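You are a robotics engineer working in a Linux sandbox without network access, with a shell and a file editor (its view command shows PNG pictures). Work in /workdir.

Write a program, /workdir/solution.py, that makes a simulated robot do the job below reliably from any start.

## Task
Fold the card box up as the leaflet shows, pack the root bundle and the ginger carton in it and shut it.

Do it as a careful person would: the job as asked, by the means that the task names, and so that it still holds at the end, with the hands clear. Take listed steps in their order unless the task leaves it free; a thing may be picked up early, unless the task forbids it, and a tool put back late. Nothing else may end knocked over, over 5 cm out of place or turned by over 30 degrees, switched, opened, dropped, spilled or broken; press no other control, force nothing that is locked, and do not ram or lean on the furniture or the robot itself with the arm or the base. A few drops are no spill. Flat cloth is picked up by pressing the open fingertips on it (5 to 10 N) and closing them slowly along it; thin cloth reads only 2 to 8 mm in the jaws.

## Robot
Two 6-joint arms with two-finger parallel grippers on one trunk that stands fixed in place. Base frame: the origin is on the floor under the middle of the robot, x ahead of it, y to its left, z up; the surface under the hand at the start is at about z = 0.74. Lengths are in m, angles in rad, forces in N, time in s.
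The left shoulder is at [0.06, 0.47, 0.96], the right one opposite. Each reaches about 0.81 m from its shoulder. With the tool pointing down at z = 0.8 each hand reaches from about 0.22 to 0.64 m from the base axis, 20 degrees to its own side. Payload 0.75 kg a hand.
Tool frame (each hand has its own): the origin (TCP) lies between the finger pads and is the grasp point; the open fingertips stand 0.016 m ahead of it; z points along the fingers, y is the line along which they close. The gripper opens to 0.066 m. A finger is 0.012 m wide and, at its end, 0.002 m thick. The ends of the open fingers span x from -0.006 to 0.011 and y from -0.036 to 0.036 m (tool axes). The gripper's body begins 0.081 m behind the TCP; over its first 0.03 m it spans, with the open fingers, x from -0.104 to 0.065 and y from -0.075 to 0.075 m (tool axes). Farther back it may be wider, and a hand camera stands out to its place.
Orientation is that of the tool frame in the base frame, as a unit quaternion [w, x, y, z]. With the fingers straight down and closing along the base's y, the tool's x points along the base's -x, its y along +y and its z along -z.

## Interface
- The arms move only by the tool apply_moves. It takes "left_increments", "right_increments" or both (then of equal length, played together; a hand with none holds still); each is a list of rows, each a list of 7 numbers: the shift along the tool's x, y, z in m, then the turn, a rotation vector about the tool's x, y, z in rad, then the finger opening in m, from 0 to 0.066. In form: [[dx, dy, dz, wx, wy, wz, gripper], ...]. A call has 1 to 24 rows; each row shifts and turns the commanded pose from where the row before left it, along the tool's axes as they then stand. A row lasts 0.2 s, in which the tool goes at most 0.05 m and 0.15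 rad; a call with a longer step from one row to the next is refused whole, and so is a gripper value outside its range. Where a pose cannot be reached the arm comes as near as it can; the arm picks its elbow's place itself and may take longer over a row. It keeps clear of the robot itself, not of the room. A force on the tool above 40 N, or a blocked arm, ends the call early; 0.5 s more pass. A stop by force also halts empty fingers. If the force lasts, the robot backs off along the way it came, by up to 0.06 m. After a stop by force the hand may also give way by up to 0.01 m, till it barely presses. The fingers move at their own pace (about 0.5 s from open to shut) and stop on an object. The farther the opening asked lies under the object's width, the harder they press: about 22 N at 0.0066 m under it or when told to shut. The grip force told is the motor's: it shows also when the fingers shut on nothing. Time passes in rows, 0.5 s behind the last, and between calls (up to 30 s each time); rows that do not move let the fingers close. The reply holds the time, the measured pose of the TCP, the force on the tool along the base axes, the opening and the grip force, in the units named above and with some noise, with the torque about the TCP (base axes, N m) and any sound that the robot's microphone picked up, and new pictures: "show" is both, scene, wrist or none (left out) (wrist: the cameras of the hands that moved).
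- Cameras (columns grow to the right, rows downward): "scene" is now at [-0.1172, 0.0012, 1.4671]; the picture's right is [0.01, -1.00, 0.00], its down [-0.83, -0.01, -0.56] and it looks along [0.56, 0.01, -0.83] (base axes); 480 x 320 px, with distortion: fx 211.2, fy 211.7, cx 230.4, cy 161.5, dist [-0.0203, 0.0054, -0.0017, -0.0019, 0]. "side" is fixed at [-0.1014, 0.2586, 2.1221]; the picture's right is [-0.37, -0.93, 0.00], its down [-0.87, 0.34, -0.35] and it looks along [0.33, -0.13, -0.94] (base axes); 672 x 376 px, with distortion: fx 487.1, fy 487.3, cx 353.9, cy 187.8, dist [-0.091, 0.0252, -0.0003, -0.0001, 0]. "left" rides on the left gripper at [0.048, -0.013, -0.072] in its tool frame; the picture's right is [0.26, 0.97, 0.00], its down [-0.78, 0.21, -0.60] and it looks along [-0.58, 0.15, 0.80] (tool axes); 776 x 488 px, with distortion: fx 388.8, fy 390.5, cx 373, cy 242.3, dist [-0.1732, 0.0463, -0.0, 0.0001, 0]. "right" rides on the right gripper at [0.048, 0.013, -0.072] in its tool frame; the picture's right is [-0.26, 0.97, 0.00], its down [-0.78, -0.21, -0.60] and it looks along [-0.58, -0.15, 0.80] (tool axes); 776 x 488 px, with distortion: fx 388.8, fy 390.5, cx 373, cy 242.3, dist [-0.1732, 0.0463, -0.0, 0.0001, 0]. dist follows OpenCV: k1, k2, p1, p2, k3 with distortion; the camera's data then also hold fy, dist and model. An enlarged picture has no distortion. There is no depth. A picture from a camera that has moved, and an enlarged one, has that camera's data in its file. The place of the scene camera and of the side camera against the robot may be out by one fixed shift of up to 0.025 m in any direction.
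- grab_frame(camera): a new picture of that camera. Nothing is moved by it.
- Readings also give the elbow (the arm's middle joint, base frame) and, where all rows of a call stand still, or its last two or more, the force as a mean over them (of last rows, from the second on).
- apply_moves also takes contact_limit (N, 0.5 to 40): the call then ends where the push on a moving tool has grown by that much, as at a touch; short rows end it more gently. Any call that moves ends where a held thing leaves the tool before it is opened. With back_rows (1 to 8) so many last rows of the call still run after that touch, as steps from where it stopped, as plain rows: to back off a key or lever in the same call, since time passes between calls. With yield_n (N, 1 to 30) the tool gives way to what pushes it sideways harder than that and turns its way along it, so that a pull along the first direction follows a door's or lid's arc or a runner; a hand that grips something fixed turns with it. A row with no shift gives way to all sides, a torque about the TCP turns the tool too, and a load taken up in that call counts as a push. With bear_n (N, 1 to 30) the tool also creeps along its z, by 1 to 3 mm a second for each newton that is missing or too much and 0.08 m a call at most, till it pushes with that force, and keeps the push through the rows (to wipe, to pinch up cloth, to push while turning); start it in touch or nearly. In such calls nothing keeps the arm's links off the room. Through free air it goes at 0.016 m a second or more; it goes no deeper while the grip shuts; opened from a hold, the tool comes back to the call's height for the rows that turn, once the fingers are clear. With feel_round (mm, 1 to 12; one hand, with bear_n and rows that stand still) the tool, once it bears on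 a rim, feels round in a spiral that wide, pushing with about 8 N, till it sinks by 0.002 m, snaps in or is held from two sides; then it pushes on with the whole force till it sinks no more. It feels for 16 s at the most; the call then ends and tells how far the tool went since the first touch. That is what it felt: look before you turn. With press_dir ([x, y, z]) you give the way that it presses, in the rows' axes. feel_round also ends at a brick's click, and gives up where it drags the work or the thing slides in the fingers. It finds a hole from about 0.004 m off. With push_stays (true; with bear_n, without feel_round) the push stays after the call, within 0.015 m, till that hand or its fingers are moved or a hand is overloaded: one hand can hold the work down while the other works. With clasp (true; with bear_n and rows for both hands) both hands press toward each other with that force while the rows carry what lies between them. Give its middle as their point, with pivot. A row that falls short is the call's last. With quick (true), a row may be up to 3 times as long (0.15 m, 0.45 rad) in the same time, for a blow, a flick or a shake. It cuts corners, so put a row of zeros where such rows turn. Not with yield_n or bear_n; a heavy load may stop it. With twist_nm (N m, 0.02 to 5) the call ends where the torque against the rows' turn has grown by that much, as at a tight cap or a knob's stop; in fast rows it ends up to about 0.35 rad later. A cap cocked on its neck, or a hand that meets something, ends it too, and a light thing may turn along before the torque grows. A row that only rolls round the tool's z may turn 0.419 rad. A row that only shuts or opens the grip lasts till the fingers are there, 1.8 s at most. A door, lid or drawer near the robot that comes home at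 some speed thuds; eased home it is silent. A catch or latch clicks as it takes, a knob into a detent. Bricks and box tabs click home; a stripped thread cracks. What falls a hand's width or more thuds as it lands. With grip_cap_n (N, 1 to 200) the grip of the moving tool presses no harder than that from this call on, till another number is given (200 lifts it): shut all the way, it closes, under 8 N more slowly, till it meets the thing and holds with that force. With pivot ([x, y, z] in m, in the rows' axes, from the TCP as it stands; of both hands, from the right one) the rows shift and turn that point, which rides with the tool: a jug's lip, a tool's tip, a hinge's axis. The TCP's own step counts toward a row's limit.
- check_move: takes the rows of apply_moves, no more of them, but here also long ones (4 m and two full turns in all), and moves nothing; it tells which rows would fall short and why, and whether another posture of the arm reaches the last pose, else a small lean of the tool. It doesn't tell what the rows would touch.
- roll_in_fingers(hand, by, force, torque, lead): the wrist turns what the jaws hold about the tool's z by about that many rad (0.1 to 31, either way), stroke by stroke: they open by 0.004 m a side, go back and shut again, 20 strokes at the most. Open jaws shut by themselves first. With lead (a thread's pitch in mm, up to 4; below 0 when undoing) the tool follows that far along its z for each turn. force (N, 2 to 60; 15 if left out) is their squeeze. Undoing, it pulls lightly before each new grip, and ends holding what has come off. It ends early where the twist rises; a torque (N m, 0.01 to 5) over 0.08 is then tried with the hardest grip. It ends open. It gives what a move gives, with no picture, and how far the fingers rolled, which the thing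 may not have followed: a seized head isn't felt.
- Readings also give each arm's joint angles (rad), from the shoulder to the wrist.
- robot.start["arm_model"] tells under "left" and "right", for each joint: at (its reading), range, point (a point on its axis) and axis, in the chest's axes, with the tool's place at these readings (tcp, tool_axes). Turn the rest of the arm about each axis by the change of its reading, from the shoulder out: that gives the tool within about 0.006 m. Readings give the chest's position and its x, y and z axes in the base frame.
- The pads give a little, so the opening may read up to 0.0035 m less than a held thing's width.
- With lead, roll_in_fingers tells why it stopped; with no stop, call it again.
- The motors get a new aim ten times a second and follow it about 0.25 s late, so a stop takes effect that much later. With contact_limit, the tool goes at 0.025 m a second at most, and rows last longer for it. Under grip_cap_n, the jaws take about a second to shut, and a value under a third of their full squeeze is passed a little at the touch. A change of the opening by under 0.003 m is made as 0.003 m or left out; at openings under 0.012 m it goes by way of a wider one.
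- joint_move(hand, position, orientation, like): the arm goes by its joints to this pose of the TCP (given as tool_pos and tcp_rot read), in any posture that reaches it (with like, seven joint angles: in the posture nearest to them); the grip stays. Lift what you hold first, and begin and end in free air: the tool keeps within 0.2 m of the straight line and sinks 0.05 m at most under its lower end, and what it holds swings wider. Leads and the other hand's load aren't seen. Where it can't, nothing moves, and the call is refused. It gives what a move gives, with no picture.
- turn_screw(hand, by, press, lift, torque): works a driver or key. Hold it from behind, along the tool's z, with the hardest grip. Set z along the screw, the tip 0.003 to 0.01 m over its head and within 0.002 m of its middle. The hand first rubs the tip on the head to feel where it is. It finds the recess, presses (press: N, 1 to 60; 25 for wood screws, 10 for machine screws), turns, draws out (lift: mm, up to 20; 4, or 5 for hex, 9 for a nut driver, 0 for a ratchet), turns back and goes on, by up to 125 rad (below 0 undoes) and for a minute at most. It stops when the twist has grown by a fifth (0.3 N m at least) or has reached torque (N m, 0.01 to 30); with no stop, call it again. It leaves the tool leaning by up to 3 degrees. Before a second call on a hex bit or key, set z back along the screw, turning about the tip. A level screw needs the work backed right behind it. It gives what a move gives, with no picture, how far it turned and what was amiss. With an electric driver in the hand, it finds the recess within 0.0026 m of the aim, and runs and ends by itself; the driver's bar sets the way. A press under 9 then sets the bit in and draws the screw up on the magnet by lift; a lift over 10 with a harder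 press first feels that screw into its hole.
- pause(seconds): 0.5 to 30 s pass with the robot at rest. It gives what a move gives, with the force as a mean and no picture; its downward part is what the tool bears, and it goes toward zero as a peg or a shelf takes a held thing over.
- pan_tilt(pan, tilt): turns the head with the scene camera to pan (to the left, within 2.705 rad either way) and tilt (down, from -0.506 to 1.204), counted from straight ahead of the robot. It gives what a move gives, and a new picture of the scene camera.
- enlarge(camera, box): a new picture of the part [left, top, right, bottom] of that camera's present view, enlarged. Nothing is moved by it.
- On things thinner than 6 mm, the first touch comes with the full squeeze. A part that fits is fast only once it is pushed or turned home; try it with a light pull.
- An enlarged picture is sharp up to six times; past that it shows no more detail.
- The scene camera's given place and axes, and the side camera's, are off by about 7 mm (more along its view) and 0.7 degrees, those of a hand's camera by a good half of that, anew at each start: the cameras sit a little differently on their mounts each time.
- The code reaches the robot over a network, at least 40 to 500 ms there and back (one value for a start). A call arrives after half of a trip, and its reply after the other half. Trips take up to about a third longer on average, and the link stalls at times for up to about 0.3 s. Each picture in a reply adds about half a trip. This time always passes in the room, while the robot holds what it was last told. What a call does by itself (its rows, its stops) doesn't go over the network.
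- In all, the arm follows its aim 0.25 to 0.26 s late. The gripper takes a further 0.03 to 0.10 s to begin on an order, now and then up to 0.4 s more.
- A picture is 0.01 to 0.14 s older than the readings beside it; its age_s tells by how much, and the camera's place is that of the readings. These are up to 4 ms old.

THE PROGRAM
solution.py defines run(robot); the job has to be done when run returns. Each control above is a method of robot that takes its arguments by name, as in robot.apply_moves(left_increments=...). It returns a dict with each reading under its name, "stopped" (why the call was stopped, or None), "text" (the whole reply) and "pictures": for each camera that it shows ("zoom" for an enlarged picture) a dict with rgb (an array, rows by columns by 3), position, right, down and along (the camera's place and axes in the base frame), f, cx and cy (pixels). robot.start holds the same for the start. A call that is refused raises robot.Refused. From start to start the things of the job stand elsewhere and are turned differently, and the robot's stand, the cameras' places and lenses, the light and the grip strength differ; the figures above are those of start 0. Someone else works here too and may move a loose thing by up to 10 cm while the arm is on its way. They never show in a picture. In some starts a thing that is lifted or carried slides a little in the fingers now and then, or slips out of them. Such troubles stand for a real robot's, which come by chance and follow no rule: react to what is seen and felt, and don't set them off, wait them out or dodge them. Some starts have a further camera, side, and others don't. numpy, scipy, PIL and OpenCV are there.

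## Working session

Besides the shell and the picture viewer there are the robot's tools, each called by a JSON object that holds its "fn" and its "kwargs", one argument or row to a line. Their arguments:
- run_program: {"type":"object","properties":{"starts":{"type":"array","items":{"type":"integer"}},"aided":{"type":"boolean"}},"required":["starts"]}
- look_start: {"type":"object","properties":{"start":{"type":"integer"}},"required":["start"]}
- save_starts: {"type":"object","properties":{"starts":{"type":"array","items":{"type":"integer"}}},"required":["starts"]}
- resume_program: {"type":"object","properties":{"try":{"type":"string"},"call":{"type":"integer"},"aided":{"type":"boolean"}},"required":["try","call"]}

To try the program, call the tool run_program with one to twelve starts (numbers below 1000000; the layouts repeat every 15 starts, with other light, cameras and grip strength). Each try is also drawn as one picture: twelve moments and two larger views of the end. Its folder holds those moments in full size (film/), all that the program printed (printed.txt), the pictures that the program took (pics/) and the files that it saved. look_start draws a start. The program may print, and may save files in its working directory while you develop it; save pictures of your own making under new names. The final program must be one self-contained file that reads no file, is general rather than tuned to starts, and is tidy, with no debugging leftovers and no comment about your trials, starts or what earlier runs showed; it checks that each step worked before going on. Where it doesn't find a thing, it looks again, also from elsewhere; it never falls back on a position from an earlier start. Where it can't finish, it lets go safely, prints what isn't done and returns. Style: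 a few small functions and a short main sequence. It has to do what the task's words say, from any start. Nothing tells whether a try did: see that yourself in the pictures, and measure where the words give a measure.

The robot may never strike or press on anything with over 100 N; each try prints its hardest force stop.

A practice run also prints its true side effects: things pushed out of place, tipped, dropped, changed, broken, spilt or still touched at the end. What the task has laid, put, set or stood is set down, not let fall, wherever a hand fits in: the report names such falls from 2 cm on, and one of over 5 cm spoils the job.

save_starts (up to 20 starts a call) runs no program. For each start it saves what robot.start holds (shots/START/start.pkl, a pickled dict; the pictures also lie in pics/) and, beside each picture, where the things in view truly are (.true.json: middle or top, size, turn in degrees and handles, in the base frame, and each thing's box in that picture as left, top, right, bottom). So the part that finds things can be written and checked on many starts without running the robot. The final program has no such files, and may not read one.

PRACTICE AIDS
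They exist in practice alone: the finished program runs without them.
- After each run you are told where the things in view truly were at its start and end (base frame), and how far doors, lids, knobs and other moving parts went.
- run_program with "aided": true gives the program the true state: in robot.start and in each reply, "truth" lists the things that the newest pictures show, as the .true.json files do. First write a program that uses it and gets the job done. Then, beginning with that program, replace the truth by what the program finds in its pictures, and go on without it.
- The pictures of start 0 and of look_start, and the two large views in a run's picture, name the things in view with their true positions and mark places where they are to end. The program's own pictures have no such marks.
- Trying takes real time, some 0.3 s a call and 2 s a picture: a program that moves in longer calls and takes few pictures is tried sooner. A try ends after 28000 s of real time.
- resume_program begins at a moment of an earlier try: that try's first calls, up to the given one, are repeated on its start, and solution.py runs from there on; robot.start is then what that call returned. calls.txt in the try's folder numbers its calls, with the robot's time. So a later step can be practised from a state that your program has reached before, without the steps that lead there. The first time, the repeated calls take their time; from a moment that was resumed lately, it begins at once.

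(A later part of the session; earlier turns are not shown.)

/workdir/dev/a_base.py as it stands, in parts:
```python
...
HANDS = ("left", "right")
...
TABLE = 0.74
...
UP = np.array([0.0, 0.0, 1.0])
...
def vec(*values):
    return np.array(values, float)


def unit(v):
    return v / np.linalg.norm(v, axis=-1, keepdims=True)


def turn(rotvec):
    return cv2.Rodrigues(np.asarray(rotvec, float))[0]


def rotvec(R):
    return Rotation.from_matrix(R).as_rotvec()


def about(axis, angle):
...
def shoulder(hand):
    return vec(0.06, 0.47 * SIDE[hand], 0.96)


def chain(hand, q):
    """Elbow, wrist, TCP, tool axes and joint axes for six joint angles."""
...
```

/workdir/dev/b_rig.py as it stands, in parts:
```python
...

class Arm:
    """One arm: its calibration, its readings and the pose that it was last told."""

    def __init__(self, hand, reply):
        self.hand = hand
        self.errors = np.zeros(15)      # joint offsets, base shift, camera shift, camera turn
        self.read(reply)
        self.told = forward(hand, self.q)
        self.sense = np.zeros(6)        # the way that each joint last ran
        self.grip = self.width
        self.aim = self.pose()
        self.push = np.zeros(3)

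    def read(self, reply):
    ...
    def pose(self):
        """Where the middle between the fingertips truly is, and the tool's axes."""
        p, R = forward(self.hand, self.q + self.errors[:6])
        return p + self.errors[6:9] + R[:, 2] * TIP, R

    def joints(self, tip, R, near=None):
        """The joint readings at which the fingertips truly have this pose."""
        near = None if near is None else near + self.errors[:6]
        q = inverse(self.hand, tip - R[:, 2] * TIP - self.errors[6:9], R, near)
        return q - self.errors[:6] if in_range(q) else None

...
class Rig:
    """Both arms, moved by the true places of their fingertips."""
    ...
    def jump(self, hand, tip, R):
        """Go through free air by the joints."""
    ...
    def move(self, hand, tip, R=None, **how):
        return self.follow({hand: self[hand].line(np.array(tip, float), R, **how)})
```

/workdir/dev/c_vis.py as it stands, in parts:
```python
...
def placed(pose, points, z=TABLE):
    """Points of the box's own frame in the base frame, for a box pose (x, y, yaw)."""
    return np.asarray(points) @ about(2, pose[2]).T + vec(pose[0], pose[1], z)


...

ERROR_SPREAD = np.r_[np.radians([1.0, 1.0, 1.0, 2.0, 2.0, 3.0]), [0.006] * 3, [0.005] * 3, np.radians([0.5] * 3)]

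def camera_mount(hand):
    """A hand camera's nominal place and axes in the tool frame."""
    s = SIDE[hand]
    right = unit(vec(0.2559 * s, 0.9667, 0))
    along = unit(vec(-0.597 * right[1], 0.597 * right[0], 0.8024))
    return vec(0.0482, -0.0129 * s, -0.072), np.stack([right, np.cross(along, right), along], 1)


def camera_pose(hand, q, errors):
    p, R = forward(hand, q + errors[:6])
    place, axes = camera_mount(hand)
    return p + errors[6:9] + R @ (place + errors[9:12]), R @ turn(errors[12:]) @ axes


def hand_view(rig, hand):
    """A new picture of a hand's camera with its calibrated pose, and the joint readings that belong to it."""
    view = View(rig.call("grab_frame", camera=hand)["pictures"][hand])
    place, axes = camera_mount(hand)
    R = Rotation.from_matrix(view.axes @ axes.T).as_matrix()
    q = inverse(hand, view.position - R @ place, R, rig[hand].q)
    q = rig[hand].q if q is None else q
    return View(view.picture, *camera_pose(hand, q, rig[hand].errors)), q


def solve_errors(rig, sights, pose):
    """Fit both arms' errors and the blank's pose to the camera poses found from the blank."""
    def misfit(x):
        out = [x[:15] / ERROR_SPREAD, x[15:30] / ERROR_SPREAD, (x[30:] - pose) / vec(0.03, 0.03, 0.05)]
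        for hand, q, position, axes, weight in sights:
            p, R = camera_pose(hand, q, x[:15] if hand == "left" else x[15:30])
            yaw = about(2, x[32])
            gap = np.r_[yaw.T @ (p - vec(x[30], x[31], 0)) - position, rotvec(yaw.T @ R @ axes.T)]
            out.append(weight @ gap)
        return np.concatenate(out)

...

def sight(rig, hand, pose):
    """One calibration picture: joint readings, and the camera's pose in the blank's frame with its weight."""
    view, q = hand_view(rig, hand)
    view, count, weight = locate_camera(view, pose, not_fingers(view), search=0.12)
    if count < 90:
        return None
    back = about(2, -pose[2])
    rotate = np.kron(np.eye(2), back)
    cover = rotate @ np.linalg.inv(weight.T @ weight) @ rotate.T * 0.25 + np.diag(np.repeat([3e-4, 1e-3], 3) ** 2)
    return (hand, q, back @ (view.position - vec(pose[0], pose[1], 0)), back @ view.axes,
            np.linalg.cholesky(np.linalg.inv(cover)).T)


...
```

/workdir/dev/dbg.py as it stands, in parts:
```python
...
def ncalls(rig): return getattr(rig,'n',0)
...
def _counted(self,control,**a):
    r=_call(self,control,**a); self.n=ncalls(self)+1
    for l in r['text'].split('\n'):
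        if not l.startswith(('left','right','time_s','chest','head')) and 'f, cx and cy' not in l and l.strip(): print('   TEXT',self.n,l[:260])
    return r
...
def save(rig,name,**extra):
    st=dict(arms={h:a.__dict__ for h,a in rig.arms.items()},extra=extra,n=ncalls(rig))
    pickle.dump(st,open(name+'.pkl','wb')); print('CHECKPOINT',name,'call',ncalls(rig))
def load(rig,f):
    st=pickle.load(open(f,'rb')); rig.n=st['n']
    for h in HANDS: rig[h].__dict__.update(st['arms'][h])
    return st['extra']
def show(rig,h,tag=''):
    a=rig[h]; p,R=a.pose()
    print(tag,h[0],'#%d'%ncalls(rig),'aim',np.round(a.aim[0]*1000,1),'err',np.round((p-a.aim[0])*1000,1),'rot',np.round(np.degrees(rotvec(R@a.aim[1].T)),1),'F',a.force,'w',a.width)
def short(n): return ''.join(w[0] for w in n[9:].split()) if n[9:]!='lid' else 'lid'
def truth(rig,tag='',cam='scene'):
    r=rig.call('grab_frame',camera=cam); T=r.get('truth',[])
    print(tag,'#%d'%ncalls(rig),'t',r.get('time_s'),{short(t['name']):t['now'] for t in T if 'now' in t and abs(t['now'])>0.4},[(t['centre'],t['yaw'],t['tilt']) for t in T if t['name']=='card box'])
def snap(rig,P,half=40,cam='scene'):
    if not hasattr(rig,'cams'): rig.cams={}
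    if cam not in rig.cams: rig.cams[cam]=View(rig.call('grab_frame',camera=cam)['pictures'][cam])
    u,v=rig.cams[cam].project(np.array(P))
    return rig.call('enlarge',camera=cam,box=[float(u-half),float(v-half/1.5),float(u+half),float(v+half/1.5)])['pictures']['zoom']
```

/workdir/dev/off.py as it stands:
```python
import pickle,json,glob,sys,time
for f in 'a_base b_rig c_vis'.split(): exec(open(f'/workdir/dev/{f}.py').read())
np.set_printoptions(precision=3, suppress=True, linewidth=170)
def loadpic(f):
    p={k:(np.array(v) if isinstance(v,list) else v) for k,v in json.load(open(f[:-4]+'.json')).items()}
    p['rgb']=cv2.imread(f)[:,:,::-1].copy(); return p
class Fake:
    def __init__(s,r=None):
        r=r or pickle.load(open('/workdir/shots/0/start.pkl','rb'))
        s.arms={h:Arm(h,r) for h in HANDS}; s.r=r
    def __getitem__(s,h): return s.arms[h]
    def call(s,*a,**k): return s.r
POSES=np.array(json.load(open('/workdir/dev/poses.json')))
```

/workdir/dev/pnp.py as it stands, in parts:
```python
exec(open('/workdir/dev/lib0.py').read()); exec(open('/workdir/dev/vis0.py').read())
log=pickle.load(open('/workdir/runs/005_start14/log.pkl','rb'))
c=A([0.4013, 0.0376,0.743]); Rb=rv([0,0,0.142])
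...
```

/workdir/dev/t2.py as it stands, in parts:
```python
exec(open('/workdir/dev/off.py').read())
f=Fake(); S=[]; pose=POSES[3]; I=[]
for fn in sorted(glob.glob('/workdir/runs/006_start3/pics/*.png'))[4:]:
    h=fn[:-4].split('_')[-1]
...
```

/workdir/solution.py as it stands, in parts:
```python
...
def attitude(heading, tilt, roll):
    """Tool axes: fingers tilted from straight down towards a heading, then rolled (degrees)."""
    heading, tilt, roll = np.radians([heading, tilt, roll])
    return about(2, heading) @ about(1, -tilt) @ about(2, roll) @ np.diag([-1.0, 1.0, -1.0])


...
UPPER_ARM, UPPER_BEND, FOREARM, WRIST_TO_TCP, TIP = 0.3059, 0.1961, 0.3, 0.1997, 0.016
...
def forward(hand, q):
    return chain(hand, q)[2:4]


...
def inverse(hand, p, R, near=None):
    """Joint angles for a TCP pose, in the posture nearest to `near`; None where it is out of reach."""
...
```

```bash
cd /workdir; cat > dev/t3.py <<'E'
exec(open('/workdir/dev/off.py').read())
def grav(h,q):
    el,w,tcp,R,ax=chain(h,q); sh=shoulder(h)
    ms=[(0.8,(sh+el)/2,1),(0.8,(el+w)/2,2),(0.8,w+R[:,2]*0.08-R[:,0]*0.015,5)]
    pts=[sh,sh,el,w,w,w]
    return np.array([sum(ax[j]@np.cross(c-pts[j],vec(0,0,-9.81*m)) for m,c,k in ms if k>=j) for j in range(6)])
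def analyse(S,pose):
  for name in ['','b','g','s','l','k','bg','bl']:
    def f(x):
        res=[]
        for hand,q,position,axes,W in S:
            e=x[3:].reshape(2,-1)[HANDS.index(hand)]
            qq=q+e[:6]
            if 'g' in name: qq=qq+e[15:21]*grav(hand,q)/vec(1,5,2,.5,.5,.2)
            if 's' in name: qq=qq+e[15:21]*np.tanh(grav(hand,q)/0.03)
            if 'k' in name: qq=qq+e[15:21]*(q-vec(1,.5,1.4,0,1,0))
            el,w,p,R,ax=chain(hand,qq)
            if 'l' in name: p=p+unit(el-shoulder(hand))*e[23]*.3+unit(w-el)*e[24]*.3
            pl,axs=camera_mount(hand); P=p+e[6:9]+R@(pl+e[9:12]); R=R@turn(e[12:15])@axs
            if 'b' in name: T=turn([e[21],e[22],0]); c=vec(.35,0,.8); P=T@(P-c)+c; R=T@R
            yaw=about(2,x[2]); res.append(W@np.r_[yaw.T@(P-vec(x[0],x[1],0))-position,rotvec(yaw.T@R@axes.T)])
        sp=np.r_[ERROR_SPREAD,[0.01]*10]
        return np.r_[np.ravel(res),(x[3:].reshape(2,-1)/sp).ravel(),(x[:3]-pose)/0.02]
    r=least_squares(f,np.r_[pose,np.zeros(50)],x_scale=0.01); e=r.fun[:6*len(S)].reshape(-1,6)
    hs=np.array([s[0] for s in S])
    print(name,[round(float(np.sqrt((e[hs==h]**2).mean())),2) for h in HANDS],r.x[:3],np.round(r.x[3:].reshape(2,-1)[:,15:]*1000,1).tolist())
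if __name__=='__main__':
    f=Fake(); S=[]; pose=POSES[3]
    for fn in sorted(glob.glob('/workdir/runs/006_start3/pics/*.png'))[4:]:
        h=fn[:-4].split('_')[-1]
        if h not in HANDS: continue
        p=loadpic(fn); f.r={'pictures':{h:p}}
        S.append(sight(f,h,pose))
    analyse(S,pose)
    log=pickle.load(open('/workdir/runs/005_start14/log.pkl','rb'))[9:]
    analyse([sight(Fake(r),h,POSES[14]) for h,r in log],POSES[14])
E
python3 dev/t3.py
```

```text
 [0.44, 1.9] [ 0.316 -0.005 -1.256] [[-0.0, -0.0, -0.0, 0.0, -0.0, -0.0, -0.0, -0.0, 0.0, -0.0], [0.0, 0.0, 0.0, 0.0, 0.0, 0.0, 0.0, 0.0, 0.0, 0.0]]
b [0.34, 0.51] [ 0.313 -0.005 -1.26 ] [[0.0, 0.0, 0.0, 0.0, 0.0, -0.0, -0.9, -2.3, -0.0, 0.0], [-0.0, -0.0, -0.0, -0.0, -0.0, 0.0, -0.2, -12.9, 0.0, 0.0]]
g [0.4, 1.84] [ 0.316 -0.005 -1.256] [[0.0, -0.2, -0.2, -1.1, 0.1, 1.1, 0.0, -0.0, 0.0, -0.0], [-0.0, 0.4, -0.8, -3.6, -1.6, 2.7, 0.0, 0.0, 0.0, 0.0]]
s [0.4, 1.85] [ 0.316 -0.005 -1.256] [[-0.0, 1.0, -2.2, -0.4, -0.1, 0.3, 0.0, 0.0, 0.0, 0.0], [-0.0, 0.9, -0.4, -1.5, -0.5, 0.5, 0.0, 0.0, 0.0, 0.0]]
l [0.43, 1.87] [ 0.317 -0.005 -1.256] [[0.0, -0.0, 0.0, -0.0, 0.0, 0.0, 0.0, -0.0, 2.6, 2.2], [-0.0, 0.0, 0.0, -0.0, 0.0, 0.0, -0.0, 0.0, 6.4, 2.0]]
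k [0.39, 1.8] [ 0.317 -0.005 -1.256] [[0.2, 0.8, 1.5, 0.8, 0.8, 0.0, 0.0, -0.0, -0.0, 0.0], [-1.4, 3.8, 4.8, 2.5, 3.1, -0.6, 0.0, 0.0, 0.0, 0.0]]
bg [0.33, 0.5] [ 0.313 -0.005 -1.26 ] [[-0.0, 0.2, -0.7, -0.8, 0.2, 0.8, 0.3, -1.5, 0.0, 0.0], [0.0, 1.3, -2.6, -2.3, -0.4, 0.9, -3.7, -10.7, 0.0, 0.0]]
bl [0.33, 0.5] [ 0.313 -0.006 -1.261] [[0.0, 0.0, -0.0, 0.0, -0.0, -0.0, -0.9, -2.2, 1.8, 1.7], [-0.0, -0.0, -0.0, 0.0, 0.0, 0.0, -0.3, -12.8, -0.4, -1.5]]
 [0.66, 0.7] [0.405 0.036 0.139] [[-0.0, 0.0, -0.0, 0.0, 0.0, -0.0, 0.0, 0.0, 0.0, 0.0], [0.0, 0.0, 0.0, 0.0, 0.0, 0.0, 0.0, 0.0, 0.0, 0.0]]
b [0.51, 0.55] [0.407 0.036 0.14 ] [[0.0, -0.0, -0.0, -0.0, 0.0, -0.0, -1.4, 1.9, 0.0, -0.0], [0.0, -0.0, -0.0, 0.0, -0.0, 0.0, -2.5, 4.8, 0.0, 0.0]]
g [0.65, 0.67] [0.405 0.036 0.139] [[-0.0, 0.4, -0.6, -0.2, -1.2, 1.6, 0.0, 0.0, -0.0, -0.0], [0.0, -0.1, -0.6, 1.8, 0.0, 1.2, 0.0, 0.0, 0.0, 0.0]]
s [0.65, 0.68] [0.405 0.036 0.139] [[0.0, 0.5, -3.1, -0.0, -0.4, 0.4, -0.0, -0.0, 0.0, -0.0], [0.0, 0.1, -0.7, 0.5, -0.1, 0.2, 0.0, 0.0, 0.0, 0.0]]
l [0.63, 0.68] [0.405 0.037 0.14 ] [[-0.0, 0.0, -0.0, 0.0, 0.0, -0.0, 0.0, -0.0, 0.0, -3.0], [0.0, 0.0, -0.0, -0.0, -0.0, -0.0, -0.0, 0.0, 2.7, 2.6]]
k [0.64, 0.69] [0.405 0.036 0.139] [[-0.7, -0.7, -0.9, -0.1, -1.3, -0.1, 0.0, -0.0, -0.0, -0.0], [0.1, 0.6, 1.1, 0.4, -0.1, 0.1, 0.0, 0.0, 0.0, 0.0]]
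bg [0.5, 0.54] [0.407 0.036 0.14 ] [[-0.0, 0.8, -1.0, -0.7, 0.5, 0.5, -0.8, 2.4, 0.0, -0.0], [0.0, 1.2, -2.4, -0.7, -0.1, 0.9, -3.1, 5.5, 0.0, 0.0]]
bl [0.49, 0.52] [0.407 0.038 0.14 ] [[-0.0, 0.0, 0.0, -0.0, -0.0, 0.0, -1.1, 2.0, 0.5, -2.2], [-0.0, 0.0, 0.0, 0.0, -0.0, 0.0, -2.0, 4.7, 2.9, 2.0]]
```

```bash
cd /workdir; python3 - <<'E'
s=open('dev/b_rig.py').read()
s=s.replace("self.errors = np.zeros(15)      # joint offsets, base shift, camera shift, camera turn","self.errors = np.zeros(17)      # joint offsets, base shift, camera shift, camera turn, base tilt")
s=s.replace('''        p, R = forward(self.hand, self.q + self.errors[:6])
        return p + self.errors[6:9] + R[:, 2] * TIP, R
''','''        p, R = true_tcp(self.hand, self.q, self.errors)
        return p + R[:, 2] * TIP, R
''')
s=s.replace('''        q = inverse(self.hand, tip - R[:, 2] * TIP - self.errors[6:9], R, near)
''','''        back = turn([*self.errors[15:], 0]).T
        p = back @ (tip - R[:, 2] * TIP - self.errors[6:9] - WORK_MIDDLE) + WORK_MIDDLE
        q = inverse(self.hand, p, back @ R, near)
''')
s=s.replace('''

class Arm:''','''WORK_MIDDLE = vec(0.35, 0.0, 0.8)


def true_tcp(hand, q, errors):
    """The TCP's true pose at these joint readings."""
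    p, R = forward(hand, q + errors[:6])
    tilt = turn([*errors[15:], 0])
    return tilt @ (p - WORK_MIDDLE) + WORK_MIDDLE + errors[6:9], tilt @ R


class Arm:''')
open('dev/b_rig.py','w').write(s)
s=open('dev/c_vis.py').read()
s=s.replace("np.radians([0.5] * 3)]","np.radians([0.5] * 5)]")
s=s.replace('''    p, R = forward(hand, q + errors[:6])
    place, axes = camera_mount(hand)
    return p + errors[6:9] + R @ (place + errors[9:12]), R @ turn(errors[12:]) @ axes''','''    p, R = true_tcp(hand, q, errors)
    place, axes = camera_mount(hand)
    return p + R @ (place + errors[9:12]), R @ turn(errors[12:15]) @ axes''')
a=s.index('    def misfit(x):'); b=s.index('def sight(')
s=s[:a]+'''    spread = np.r_[0.03, 0.03, 0.05, ERROR_SPREAD, ERROR_SPREAD]

    def misfit(x):
        errors, yaw = dict(zip(HANDS, x[3:].reshape(2, -1))), about(2, x[2])
        out = [np.r_[x[:3] - pose, x[3:]] / spread]
        for hand, q, position, axes, weight in sights:
            p, R = camera_pose(hand, q, errors[hand])
            out.append(weight @ np.r_[yaw.T @ (p - vec(x[0], x[1], 0)) - position, rotvec(yaw.T @ R @ axes.T)])
        return np.concatenate(out)

    fit = least_squares(misfit, np.r_[pose, rig["left"].errors, rig["right"].errors], x_scale=spread, loss="soft_l1",
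                        f_scale=2.0, max_nfev=15)
    rig["left"].errors, rig["right"].errors = fit.x[3:].reshape(2, -1)
    return fit.x[:3], np.abs(fit.fun[len(spread):]).reshape(-1, 6).max(1)


'''+s[b:]
open('dev/c_vis.py','w').write(s)
s=open('dev/dbg.py').read()
s=s.replace("and l.strip():","and l.strip() not in ('','taken'):")
open('dev/dbg.py','w').write(s)
E
cat > dev/t2.py <<'E'
exec(open('/workdir/dev/off.py').read())
f=Fake(); S=[]; pose=POSES[3]
for fn in sorted(glob.glob('/workdir/runs/006_start3/pics/*.png'))[4:]:
    h=fn[:-4].split('_')[-1]
    if h not in HANDS: continue
    p=loadpic(fn); f.r={'pictures':{h:p}}
    S.append(sight(f,h,pose))
t=time.time(); p,m=solve_errors(f,S,pose); print(p,m,time.time()-t)
st=pickle.load(open('/workdir/runs/006_start3/cal.pkl','rb'))
for h in HANDS: st['arms'][h]['errors']=f[h].errors
st['extra']['pose']=p
pickle.dump(st,open('/workdir/runs/006_start3/cal.pkl','wb'))
E
python3 dev/t2.py
cat > dev/e5.py <<'E'
def run(robot):
    rig=Rig(robot); pose=load(rig,'/workdir/runs/006_start3/cal.pkl')['pose']
    yaw=np.degrees(pose[2]); B=lambda x,y,z: placed(pose,vec(x,y,z)/1000)
    L,R='left','right'
    RL=attitude(yaw,40,0)
    rig.jump(L,B(-30,0,60),RL); rig.move(L,B(-30,0,10),grip=0.0,step=0.015); show(rig,L)
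    rig.move(L,B(-30,0,3),push=(0,0,-10),rows=3); show(rig,L)
    RR=attitude(yaw+180,52,90); off=RR@vec(0,0.033,0); print(off)
    def P(x,y,z): return B(x,y,z)-off
    rig.jump(R,P(135,20,50),RR); show(rig,R)
    rig.move(R,P(132,20,8),step=0.015); show(rig,R)
    rig.move(R,P(132,20,2),push=(0,0,-3),rows=3); show(rig,R)
    snap(rig,B(120,20,0),25,'side')
    save(rig,'down',pose=pose)
    for x in (126,122,118):
        rig.move(R,P(x,20,2),push=(0,0,-3),rows=2); show(rig,R); truth(rig)
    snap(rig,B(120,20,0),25,'side')
    for x,z in ((118,6),(116,12),(112,18)):
        rig.move(R,P(x,20,z),rows=2); show(rig,R); truth(rig)
    snap(rig,B(120,20,0),25,'side')
E
cat > dev/b.sh <<'E'
#!/bin/bash
cd /workdir; cat dev/[a-h]_*.py dev/dbg.py dev/$1.py > solution.py; python3 -m py_compile solution.py
E
chmod +x dev/b.sh; dev/b.sh e5
```

```text
[ 0.313 -0.005 -1.26 ] [0.718 0.789 0.559 0.668 0.42  0.427 0.466 0.456 0.45  0.487 1.303 0.798 1.099 0.733 1.161 1.096] 1.1843326091766357
```

{"fn": "resume_program", "kwargs": {
  "try": "006_start3",
  "call": 37,
  "aided": true
}}

```text
start 3: the program ran to its end; ended at 88 s after 22 calls; force stops 0; side effects: order box is still touched; picture: runs/007_start3/film.png
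truly, at the start (base frame, m): card box middle [0.312, -0.005, 0.741], turned -72.0 degrees; root bundle middle [0.394, 0.244, 0.751], turned -130.0 degrees; card box inside top [0.313, -0.005, 0.743], turned -72.0 degrees; ginger carton middle [0.518, -0.225, 0.75], turned 176.0 degrees; card box right side middle [0.342, -0.101, 0.741], turned to -0.0 degrees (shut 90.0, open 0.0); card box right back ear middle [0.438, -0.07, 0.741], turned to 0.0 degrees (shut 90.0, open 0.0); card box right front ear middle [0.245, -0.132, 0.741], turned to -0.0 degrees (shut 90.0, open 0.0); card box left back ear middle [0.376, 0.121, 0.741], turned to 0.0 degrees (shut 90.0, open 0.0); card box left side middle [0.281, 0.09, 0.741], turned to -0.0 degrees (shut 90.0, open 0.0); card box back wall middle [0.407, 0.025, 0.741], turned to -0.0 degrees (shut 90.0, open 0.0); card box left lid wing middle [0.474, 0.142, 0.741], turned to 0.0 degrees (shut 90.0, open 0.0); card box right lid wing middle [0.529, -0.03, 0.741], turned to 0.0 degrees (shut 90.0, open 0.0); card box front wall middle [0.216, -0.036, 0.741], turned to -0.0 degrees (shut 90.0, open 0.0); card box left front ear middle [0.183, 0.059, 0.741], turned to -0.0 degrees (shut 90.0, open 0.0); card box wall top middle [0.19, -0.045, 0.741], turned to -0.0 degrees (shut 90.0, open 0.0); card box lid middle [0.498, 0.055, 0.741], turned to 0.0 degrees (shut 90.0, open 0.0)
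truly, at the end (base frame, m): card box middle [0.313, -0.007, 0.741], turned -72.0 degrees; root bundle middle [0.394, 0.244, 0.751], turned -130.0 degrees; card box inside top [0.315, -0.006, 0.743], turned -72.0 degrees; ginger carton middle [0.518, -0.225, 0.75], turned 176.0 degrees; card box right side middle [0.344, -0.103, 0.742], turned to 0.2 degrees (shut 90.0, open 0.0); card box left side middle [0.282, 0.089, 0.741], turned to 0.1 degrees (shut 90.0, open 0.0); card box right back ear middle [0.439, -0.072, 0.742], turned to 0.0 degrees (shut 90.0, open 0.0); card box front wall middle [0.217, -0.038, 0.742], turned to 0.0 degrees (shut 90.0, open 0.0); card box back wall middle [0.409, 0.024, 0.741], turned to 0.1 degrees (shut 90.0, open 0.0); card box left front ear middle [0.185, 0.058, 0.742], turned to 0.0 degrees (shut 90.0, open 0.0); card box left back ear middle [0.378, 0.12, 0.742], turned to 0.1 degrees (shut 90.0, open 0.0); card box wall top middle [0.191, -0.046, 0.742], turned to -0.0 degrees (shut 90.0, open 0.0); card box right front ear middle [0.246, -0.134, 0.742], turned to -0.0 degrees (shut 90.0, open 0.0); card box inner wall middle [0.165, -0.054, 0.742], turned to -0.0 degrees (shut 90.0, open 0.0); card box right lid wing middle [0.53, -0.032, 0.742], turned to -0.0 degrees (shut 90.0, open 0.0); card box lid middle [0.5, 0.053, 0.742], turned to -0.1 degrees (shut 90.0, open 0.0)
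truly, parts that move: card box right side turns from 90 (shut) to 0 (open) degrees: -0 at the start, -0 to 0.2 on the way, 0.2 at the end; card box right back ear turns from 90 (shut) to 0 (open) degrees: 0 at the start, 0 to 0 on the way, 0 at the end; card box right front ear turns from 90 (shut) to 0 (open) degrees: -0 at the start, -0 to -0 on the way, -0 at the end; card box left back ear turns from 90 (shut) to 0 (open) degrees: 0 at the start, 0 to 0.1 on the way, 0.1 at the end; card box left side turns from 90 (shut) to 0 (open) degrees: -0 at the start, -0 to 0.1 on the way, 0.1 at the end; card box back wall turns from 90 (shut) to 0 (open) degrees: -0 at the start, -0 to 0.1 on the way, 0.1 at the end; card box left lid wing turns from 90 (shut) to 0 (open) degrees: 0 at the start, 0 to 0 on the way, 0 at the end; card box right lid wing turns from 90 (shut) to 0 (open) degrees: 0 at the start, 0 to 0 on the way, -0 at the end
 l #39 aim [303.9  23.5 750. ] err [ 0.4 -2.1  2.5] rot [-0.3 -0.5 -0.3] F [-4.   7.5  8.1] w 0.0
 l #40 aim [303.9  23.5 743. ] err [ 0.4 -2.3  5.7] rot [-0.3 -0.6 -0. ] F [-10.2   9.9  29.8] w 0.0
[ 0.0062 -0.0193 -0.026 ]
 r #41 aim [ 367.2 -108.2  816. ] err [ 1.1 -1.2  7.3] rot [ 0.3 -1.3  0.6] F [-8.2 -7.1  5.6] w 0.066
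 r #42 aim [ 366.3 -105.3  774. ] err [ 2.4  1.1 -0.8] rot [ 0.2 -0.9  0.2] F [-11.4  -7.4   6.8] w 0.066
 r #43 aim [ 366.3 -105.3  768. ] err [1.1 0.1 1. ] rot [-0.1 -0.1  0.1] F [-10.   -9.2  16.7] w 0.0644
CHECKPOINT down call 45
 r #46 aim [364.4 -99.6 768. ] err [ 4.2 -4.8  1. ] rot [-0.2  0.3 -0.7] F [-11.2 -16.9  18.1] w 0.0643
 #47 t None {} [([0.313, -0.006, 0.741], -72.0, 0)]
 r #48 aim [363.2 -95.8 768. ] err [ 6.7 -5.9  0.9] rot [-0.3  0.1 -1. ] F [ -9.8 -19.4  19.9] w 0.0644
 #49 t None {} [([0.313, -0.006, 0.741], -72.0, 0)]
 r #50 aim [362. -92. 768.] err [ 8.5 -7.5  1.1] rot [-0.3 -0.1 -1. ] F [ -8.5 -21.1  20.5] w 0.0643
 #51 t None {} [([0.313, -0.006, 0.741], -72.0, 0)]
 r #53 aim [362. -92. 772.] err [ 3.7 -6.4 -2.6] rot [-0.5 -0.1 -0.7] F [ 13.6   2.1 -11.9] w 0.066
 #54 t None {} [([0.313, -0.007, 0.741], -72.0, 0)]
 r #55 aim [361.4 -90.1 778. ] err [-0.2  0.3 -0.1] rot [-0.3 -0.4  0.2] F [-2.3 -2.4 -8. ] w 0.066
 #56 t None {} [([0.313, -0.007, 0.741], -72.0, 0)]
 r #57 aim [360.2 -86.3 784. ] err [1.4 1.3 1. ] rot [ 0.  -0.5  0.2] F [-2.3 -1.1 -8.7] w 0.066
 #58 t None {} [([0.313, -0.007, 0.741], -72.0, 0)]
```

```bash
cd /workdir; cat > dev/mont.py <<'E'
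import sys,glob,cv2,numpy as np
run=glob.glob(f'/workdir/runs/{int(sys.argv[1]):03d}_*')[0]
pat=sys.argv[2] if len(sys.argv)>2 else 'zoom'
cols=int(sys.argv[3]) if len(sys.argv)>3 else 3
w=int(sys.argv[4]) if len(sys.argv)>4 else 480
sl=eval('slice(%s)'%sys.argv[5]) if len(sys.argv)>5 else slice(None)
fs=sorted(f for f in glob.glob(run+'/pics/*.png') if any(p in f.split('/')[-1] for p in pat.split(',')) and not f.split('/')[-1].startswith('000'))[sl]
I=[]
for f in fs:
    im=cv2.imread(f); im=np.clip(255*(im/255.)**0.8,0,255).astype(np.uint8)
    im=cv2.resize(im,(w,int(w/1.6)),interpolation=cv2.INTER_AREA); cv2.putText(im,f.split('/')[-1][:3],(3,16),0,0.55,(0,255,255),2); I.append(im)
while len(I)%cols: I.append(I[0]*0)
cv2.imwrite('/tmp/a.png',np.vstack([np.hstack(I[i:i+cols]) for i in range(0,len(I),cols)]))
E
python3 dev/mont.py 7 zoom 3 500
```

```text
(no output)
```

View /tmp/a.png

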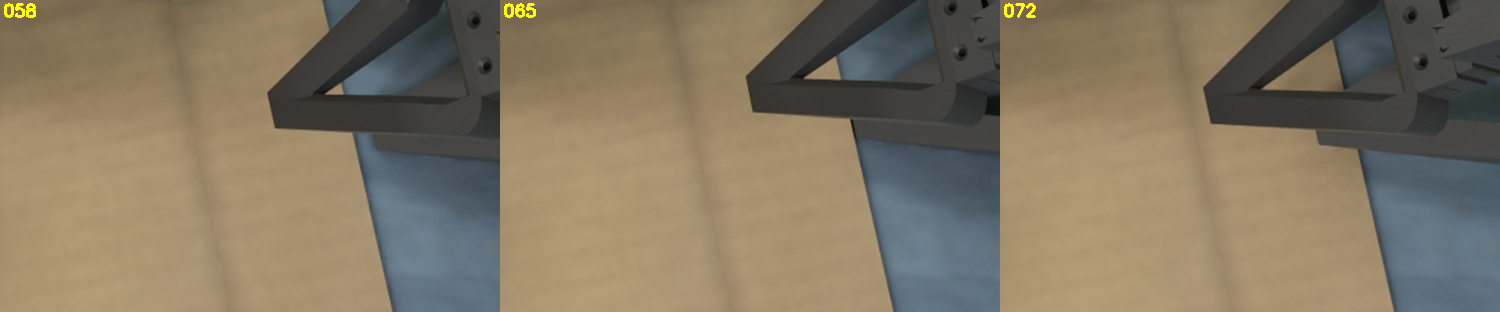

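```bash
cd /workdir; cat > dev/e6.py <<'E'
def run(robot):
    rig=Rig(robot); pose=load(rig,'/workdir/runs/006_start3/cal.pkl')['pose']
    yaw=np.degrees(pose[2]); B=lambda x,y,z: placed(pose,vec(x,y,z)/1000)
    log=[]; rng=np.random.default_rng(0)
    def rec(h,tag):
        r=rig.call('pause',seconds=0.5); a=rig[h]
        log.append((h,tag,a.q.copy(),inverse(h,*a.told,a.q),a.sense.copy(),np.array(r.get(h+'_mean force',r[h+'_ft_force'])),np.array(r[h+'_ft_torque']),a.push.copy(),a.pose()[0]-a.aim[0]))
    h='right'
    for RR,P in ((attitude(yaw+180,45,90),B(170,20,0)),(attitude(50,0,0),B(190,0,0)),(attitude(20,35,90),B(170,60,0))):
        rig.jump(h,P+UP*0.08,RR); rig.move(h,P+UP*0.06,grip=0.0,rows=3)
        for i in range(8):
            rig.move(h,P+UP*0.06+rng.uniform(-0.02,0.02,3),turn(rng.uniform(-.05,.05,3))@RR,step=0.01); rec(h,'free')
        rig.move(h,P+UP*0.02,RR); rig.move(h,P+UP*0.001,RR,step=0.005); rec(h,'c'); show(rig,h)
        for push in ((0,0,-2),(0,0,-4),(0,0,-8),(3,0,-8),(-3,0,-8),(0,3,-8),(0,-3,-8),(0,0,-4),(0,0,0)):
            rig.move(h,P+UP*0.001,push=push,rows=2); rec(h,'c'); show(rig,h,str(push))
        rig.move(h,P+UP*0.06)
    pickle.dump(log,open('log.pkl','wb'))
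E
dev/b.sh e6
```

```text
(no output)
```

{"fn": "resume_program", "kwargs": {
  "try": "006_start3",
  "call": 37
}}

```text
start 3: the program ran to its end; ended at 229 s after 120 calls; force stops 0; side effects: none; picture: runs/008_start3/film.png
truly, at the start (base frame, m): card box middle [0.312, -0.005, 0.741], turned -72.0 degrees; root bundle middle [0.394, 0.244, 0.751], turned -130.0 degrees; card box inside top [0.313, -0.005, 0.743], turned -72.0 degrees; ginger carton middle [0.518, -0.225, 0.75], turned 176.0 degrees; card box right side middle [0.342, -0.101, 0.741], turned to -0.0 degrees (shut 90.0, open 0.0); card box right back ear middle [0.438, -0.07, 0.741], turned to 0.0 degrees (shut 90.0, open 0.0); card box right front ear middle [0.245, -0.132, 0.741], turned to -0.0 degrees (shut 90.0, open 0.0); card box left back ear middle [0.376, 0.121, 0.741], turned to 0.0 degrees (shut 90.0, open 0.0); card box left side middle [0.281, 0.09, 0.741], turned to -0.0 degrees (shut 90.0, open 0.0); card box back wall middle [0.407, 0.025, 0.741], turned to -0.0 degrees (shut 90.0, open 0.0); card box left lid wing middle [0.474, 0.142, 0.741], turned to 0.0 degrees (shut 90.0, open 0.0); card box right lid wing middle [0.529, -0.03, 0.741], turned to 0.0 degrees (shut 90.0, open 0.0); card box front wall middle [0.216, -0.036, 0.741], turned to -0.0 degrees (shut 90.0, open 0.0); card box left front ear middle [0.183, 0.059, 0.741], turned to -0.0 degrees (shut 90.0, open 0.0); card box wall top middle [0.19, -0.045, 0.741], turned to -0.0 degrees (shut 90.0, open 0.0); card box lid middle [0.498, 0.055, 0.741], turned to 0.0 degrees (shut 90.0, open 0.0)
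truly, at the end (base frame, m): card box middle [0.312, -0.005, 0.741], turned -72.0 degrees; root bundle middle [0.394, 0.244, 0.751], turned -130.0 degrees; card box inside top [0.313, -0.005, 0.743], turned -72.0 degrees; ginger carton middle [0.518, -0.225, 0.75], turned 176.0 degrees; card box right side middle [0.342, -0.101, 0.741], turned to -0.0 degrees (shut 90.0, open 0.0); card box right back ear middle [0.438, -0.07, 0.741], turned to 0.0 degrees (shut 90.0, open 0.0); card box right front ear middle [0.245, -0.132, 0.741], turned to -0.0 degrees (shut 90.0, open 0.0); card box right lid wing middle [0.529, -0.03, 0.741], turned to 0.0 degrees (shut 90.0, open 0.0); card box back wall middle [0.407, 0.025, 0.741], turned to -0.0 degrees (shut 90.0, open 0.0); card box lid middle [0.498, 0.055, 0.741], turned to 0.0 degrees (shut 90.0, open 0.0); card box front wall middle [0.216, -0.036, 0.741], turned to -0.0 degrees (shut 90.0, open 0.0); card box wall top middle [0.19, -0.045, 0.741], turned to -0.0 degrees (shut 90.0, open 0.0); card box inner wall middle [0.164, -0.053, 0.741], turned to 0.0 degrees (shut 90.0, open 0.0); card box left back ear middle [0.376, 0.121, 0.741], turned to 0.0 degrees (shut 90.0, open 0.0); card box left side middle [0.281, 0.09, 0.741], turned to -0.0 degrees (shut 90.0, open 0.0); card box lid flap middle [0.585, 0.082, 0.741], turned to 0.0 degrees (shut 90.0, open 0.0)
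truly, parts that move: card box right side turns from 90 (shut) to 0 (open) degrees: -0 at the start, -0 to -0 on the way, -0 at the end; card box right back ear turns from 90 (shut) to 0 (open) degrees: 0 at the start, 0 to 0 on the way, 0 at the end; card box right front ear turns from 90 (shut) to 0 (open) degrees: -0 at the start, -0 to -0 on the way, -0 at the end; card box left back ear turns from 90 (shut) to 0 (open) degrees: 0 at the start, 0 to 0 on the way, 0 at the end; card box left side turns from 90 (shut) to 0 (open) degrees: -0 at the start, -0 to -0 on the way, -0 at the end; card box back wall turns from 90 (shut) to 0 (open) degrees: -0 at the start, -0 to -0 on the way, -0 at the end; card box left lid wing turns from 90 (shut) to 0 (open) degrees: 0 at the start, 0 to 0 on the way, 0 at the end; card box right lid wing turns from 90 (shut) to 0 (open) degrees: 0 at the start, 0 to 0 on the way, 0 at the end
r #72 aim [ 384.1 -160.9  741. ] err [1.6 1.5 1.8] rot [ 0.3 -0.3 -0.4] F [11.1  8.7 19. ] w 0.0
(0, 0, -4) r #74 aim [ 384.1 -160.9  741. ] err [1.6 1.6 1.8] rot [ 0.1 -0.2 -0.5] F [-3.5  1.7 12.5] w 0.0
(0, 0, 0) r #76 aim [ 384.1 -160.9  741. ] err [1.6 1.6 1.8] rot [ 0.3 -0.2 -0.3] F [-0.1  2.8  6.6] w 0.0
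 r #98 aim [ 371.2 -186.   741. ] err [-1.6 -0.2  1. ] rot [-0.3 -0.1  0.1] F [-0.3 -0.1 10.3] w 0.0
(0, 0, -2) r #100 aim [ 371.2 -186.   741. ] err [0.3 0.7 0.8] rot [-0.   0.2  0. ] F [-13.5 -11.4  12.8] w 0.0
(0, 0, -4) r #102 aim [ 371.2 -186.   741. ] err [0.3 0.6 0.8] rot [ 0.4 -0.1 -0. ] F [ 6.   7.3 10.2] w 0.0
(0, 0, -8) r #104 aim [ 371.2 -186.   741. ] err [0.4 0.8 0.8] rot [ 0.   0.1 -0. ] F [-10.1  -8.9  20. ] w 0.0
(3, 0, -8) r #106 aim [ 371.2 -186.   741. ] err [0.5 0.7 0.8] rot [ 0.2 -0.2 -0. ] F [-0.2  3.  23.8] w 0.0
(-3, 0, -8) r #108 aim [ 371.2 -186.   741. ] err [0.3 0.6 0.9] rot [ 0.3 -0.2 -0. ] F [ 2.3  3.2 18.4] w 0.0
(0, 3, -8) r #110 aim [ 371.2 -186.   741. ] err [0.5 0.8 0.7] rot [-0.   0.2 -0. ] F [-5.8 -4.5 22.3] w 0.0
(0, -3, -8) r #112 aim [ 371.2 -186.   741. ] err [0.3 0.6 0.9] rot [ 0.3 -0.4 -0. ] F [14.8 14.5 11.5] w 0.0
(0, 0, -4) r #114 aim [ 371.2 -186.   741. ] err [0.4 0.7 0.8] rot [ 0.1  0.1 -0. ] F [-12.3  -9.1  14.5] w 0.0
(0, 0, 0) r #116 aim [ 371.2 -186.   741. ] err [0.4 0.7 0.8] rot [ 0.2 -0.1 -0. ] F [ 5.6  6.1 13.5] w 0.0
 r #138 aim [ 422.2 -148.6  741. ] err [0.5 3.  1.7] rot [ 0.4 -0.2  0.1] F [-5.4 -6.5  8.5] w 0.0
(0, 0, -2) r #140 aim [ 422.2 -148.6  741. ] err [0.3 2.6 1.6] rot [ 0.1 -0.4  0.5] F [ 8.6 10.9  2.8] w 0.0
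(0, 0, -4) r #142 aim [ 422.2 -148.6  741. ] err [0.1 2.4 1.6] rot [ 0.2 -0.3  0.6] F [4.5 5.8 6.9] w 0.0
(0, 0, -8) r #144 aim [ 422.2 -148.6  741. ] err [-0.6  1.5  1.6] rot [-0.1 -0.1  0.6] F [ 5.3  6.3 10.6] w 0.0
(3, 0, -8) r #146 aim [ 422.2 -148.6  741. ] err [-0.4  1.5  1.5] rot [-0.1 -0.1  0.7] F [ 0.   3.1 12.5] w 0.0
(-3, 0, -8) r #148 aim [ 422.2 -148.6  741. ] err [-0.5  1.4  1.5] rot [ 0.2 -0.1  0.6] F [ 5.5  9.2 14.5] w 0.0
(0, 3, -8) r #150 aim [ 422.2 -148.6  741. ] err [0.2 1.9 1.6] rot [0.6 0.3 0.1] F [-11.6  -8.8  22.4] w 0.0
(0, -3, -8) r #152 aim [ 422.2 -148.6  741. ] err [-0.3  1.7  1.8] rot [-0.1 -0.6  0.7] F [ 8.4  7.1 13.6] w 0.0
(0, 0, -4) r #154 aim [ 422.2 -148.6  741. ] err [-0.1  1.7  1.6] rot [ 0.1 -0.1  0.3] F [-10.6  -7.4  14.4] w 0.0
(0, 0, 0) r #156 aim [ 422.2 -148.6  741. ] err [0.1 1.9 1.7] rot [ 0.2 -0.1  0.2] F [-7.  -3.6  7.1] w 0.0
```

```bash
cd /workdir; cat > dev/t4.py <<'E'
exec(open('/workdir/dev/off.py').read())
log=pickle.load(open('/workdir/runs/008_start3/log.pkl','rb'))
E=[];T=[];tags=[];S=[]
for h,tag,q,qc,sense,F,M,push,err in log:
    el,w,tcp,R,ax=chain(h,q); sh=shoulder(h); pts=np.array([sh,sh,el,w,w,w])
    T.append(np.cross(ax,tcp-pts)@F+ax@M); E.append(q-qc); tags.append(tag); S.append(sense)
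E=np.array(E);T=np.array(T);S=np.array(S);fr=np.array(tags)=='free'
for j in range(6):
    k,b=np.polyfit(E[:,j],T[:,j],1); print(j,'k',round(k,1),'zero at',round(-b/k,4),'res',np.std(T[:,j]-k*E[:,j]-b).round(2),'free e+',np.round(E[fr&(S[:,j]>0),j]*1000).astype(int),'e-',np.round(E[fr&(S[:,j]<0),j]*1000).astype(int))
    print('     T+',np.round(T[fr&(S[:,j]>0),j],1),'T-',np.round(T[fr&(S[:,j]<0),j],1))
print(np.round(np.array([l[8] for l in log])[fr]*1000,1).T)
print(np.c_[E[:18,:3]*1000,T[:18,:3]])
E
python3 dev/t4.py
```

```text
0 k 116.0 zero at -0.0007 res 0.68 free e+ [-4 -6 -5 -5  0 -1 -2 -2  0 -5 -3  2] e- [2 2 2 3 4 4 2 1 2 5 3 0]
     T+ [-2.  -0.8 -0.5 -0.1 -0.2 -0.5 -0.5 -0.4 -0.7  0.4  0.4 -0.3] T- [ 2.3  0.7  1.  -0.1  0.1  0.5  0.4  0.2 -0.   0.5 -0.2  0.8]
1 k 170.2 zero at 0.0203 res 1.79 free e+ [5 4 6 8 1 2 6 9 5] e- [41 40 37 39 39 38 39 45 42 43 40 39 35 40 36]
     T+ [ 0.3 -2.5 -2.3 -2.4  0.7  1.3  1.1 -1.4 -0.8] T- [1.7 4.  3.3 3.9 3.6 0.3 3.5 3.8 0.1 4.1 2.  4.2 1.4 4.2 2.2]
2 k 385.7 zero at 0.0042 res 1.56 free e+ [-2 -2 -2 -3  0 -6 -4  2  6] e- [14 15  8 12 15 16 20 14  5 11 13  6 13 10  8]
     T+ [-2.5 -2.3 -1.6 -2.3 -4.5 -5.  -2.9 -3.  -2. ] T- [4.4 2.7 3.  2.6 2.4 4.7 5.4 2.3 2.8 5.  3.  2.  3.2 3.2 3.1]
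3 k 55.2 zero at -0.0019 res 0.6 free e+ [ -7  -6  -5  -4  -1  -3  -1  -2   4 -10   5  -5   6  18  -9] e- [  2   1   0  -1   2   1   0  -3 -14]
     T+ [ 0.4  0.7 -1.1  0.5  0.8 -0.3  0.  -0.1  0.1  0.3 -0.4  0.4  0.3  0.2 -0.2] T- [-0.9 -0.9 -1.   0.1 -0.  -0.   0.3  0.3 -0.3]
4 k 82.9 zero at -0.0043 res 1.53 free e+ [ -8  -8  -4  -3  -6  -5 -15   2  -2  -4  -7   5 -11] e- [0 6 5 4 1 3 8 2 5 1 6]
     T+ [ 2.4 -0.5 -0.1 -0.6 -0.4 -0.   2.8  0.1  2.8  0.2 -1.9  0.5 -1.6] T- [-2.2  0.1  0.5 -2.6  2.9  0.5 -3.   1.   0.6 -0.9  1.4]
5 k 3.0 zero at -0.0013 res 0.08 free e+ [ -9 -10  -4  -4   2  -1  12  10] e- [ -6   4  -2  -3   2   3   4   4   2  -4  -1 -10  10  -2 -14   4]
     T+ [ 0.   0.   0.  -0.1  0.  -0.  -0.1  0. ] T- [-0.  -0.  -0.  -0.  -0.1  0.1  0.1 -0.   0.1  0.1  0.1 -0.1 -0.1 -0.  -0.  -0.1]
[[ 2.8  0.1  3.  -1.   4.8 -1.4  2.3 -0.1 -0.7  0.2  0.7  0.5  1.2  3.7 -0.7  1.7 -0.2  3.2 -0.6  1.7 -1.1  2.1 -0.2 -0.4]
 [-1.  -0.6 -1.1 -0.9  0.6 -0.6  0.7 -0.8  2.6 -1.5  2.4  1.8  1.3  0.7  1.3  0.7  3.2  2.4  0.7  1.9  0.9  1.3  3.9 -2.6]
 [-0.1 -0.4  1.6 -0.7  4.9 -1.5  2.9 -1.7  1.3  1.4  1.4  0.   3.1  2.6  1.2  0.8  2.1  0.8  1.1  3.8  2.9  1.5  3.6  1. ]]
[[  1.54    4.591  13.527   2.282   0.335   4.403]
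 [ -4.201  41.31   -2.056  -2.02    1.661  -2.527]
 [  1.62   39.804  14.519   0.735   3.991   2.715]
 [ -5.527   3.826  -1.959  -0.83   -2.488  -2.293]
 [  2.272  36.881   7.669   1.009   3.299   3.023]
 [ -4.744   5.923  -1.871  -0.468  -2.251  -1.561]
 [ -4.545  38.749  11.735  -0.108   3.94    2.596]
 [  3.12    7.578  -3.226  -0.069  -2.434  -2.321]
 [ -1.013   0.772  11.214   1.174  -1.552   3.577]
 [  5.179  -3.493  -8.037   0.08   -4.787  -4.602]
 [  4.925 -10.444  -8.436   0.61   -6.13   -4.409]
 [  6.07  -23.955  -2.055   1.655  -7.473  -1.642]
 [  8.62  -17.734   4.301   2.068  -6.446   0.259]
 [  2.803 -28.696 -18.013  -1.96  -11.17  -12.003]
 [  2.803 -19.33    5.179   0.087  -7.023  -1.125]
 [  8.041 -26.329 -18.023  -0.126 -10.695  -8.806]
 [  7.019 -12.421  -2.2     1.322  -5.165  -1.407]
 [  6.163   1.343   5.537   0.861  -2.509  -1.055]]
```

```bash
cd /workdir; sed -i 's/^JOINT_STIFFNESS.*/JOINT_STIFFNESS = vec(150, 190, 350, 50, 100, 10)/; s/^PLAY_MIDDLE.*/PLAY_MIDDLE = vec(-0.0005, 0.0225, 0.005, 0.0, 0.0, 0.0)/; s/^PLAY_HALF.*/PLAY_HALF = vec(0.003, 0.0175, 0.0075, 0.003, 0.004, 0.003)/' dev/b_rig.py
cat >> dev/dbg.py <<'E'
def ang(rig):
    T=rig.reply.get('truth',[])
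    return {short(t['name']):t['now'] for t in T if 'now' in t and abs(t['now'])>0.25}
def showb(rig,h,pose,tag='',off=(0,0,0)):
    a=rig[h]; p,R=a.pose(); p=p+R@np.array(off); q=a.aim[0]+a.aim[1]@np.array(off)
    loc=lambda p: np.round(about(2,-pose[2])@(p-vec(pose[0],pose[1],TABLE))*1000,1)
    print(tag,h[0],'#%d'%ncalls(rig),'aim',loc(q),'at',loc(p),'F',np.round(about(2,-pose[2])@a.force),'w',a.width,ang(rig))
E
cat > dev/e5.py <<'E'
def run(robot):
    rig=Rig(robot); pose=load(rig,'/workdir/runs/006_start3/cal.pkl')['pose']
    yaw=np.degrees(pose[2]); B=lambda x,y,z: placed(pose,vec(x,y,z)/1000); D=lambda *v: about(2,pose[2])@vec(*v)
    L,R='left','right'
    RL=attitude(yaw,40,0)
    rig.jump(L,B(-30,0,60),RL); rig.move(L,B(-30,0,14),grip=0.0,step=0.015)
    rig.move(L,B(-30,0,9),push=(0,0,-12),rows=3); showb(rig,L,pose)
    for tilt in (20,50,35):
        RR=attitude(yaw+180,tilt,90); o=vec(0,0.033,0); off=RR@o
        def P(x,y,z): return B(x,y,z)-off
        rig.jump(R,P(135,20,50),RR); truth(rig)
        rig.move(R,P(129,20,8),step=0.015); showb(rig,R,pose,'',o)
        rig.move(R,P(129,20,2.5),push=(0,0,-3),rows=3); showb(rig,R,pose,'',o)
        z0=(rig[R].pose()[0]+rig[R].pose()[1]@o)[2]*1000-740
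        rig.move(R,P(123,20,z0),push=D(-6,0,-2),rows=3); showb(rig,R,pose,'',o)
        rig.move(R,P(123,20,z0),push=D(-10,0,0),rows=3); showb(rig,R,pose,'',o)
        rig.call('grab_frame',camera=R)
        for z in (1,2,3,5,8,12):
            rig.move(R,P(123,20,z0+z),push=D(-10,0,0),rows=2); showb(rig,R,pose,'',o)
        rig.call('grab_frame',camera=R); truth(rig)
        rig.move(R,P(140,20,20),rows=2); truth(rig)
E
dev/b.sh e5
```

```text
(no output)
```

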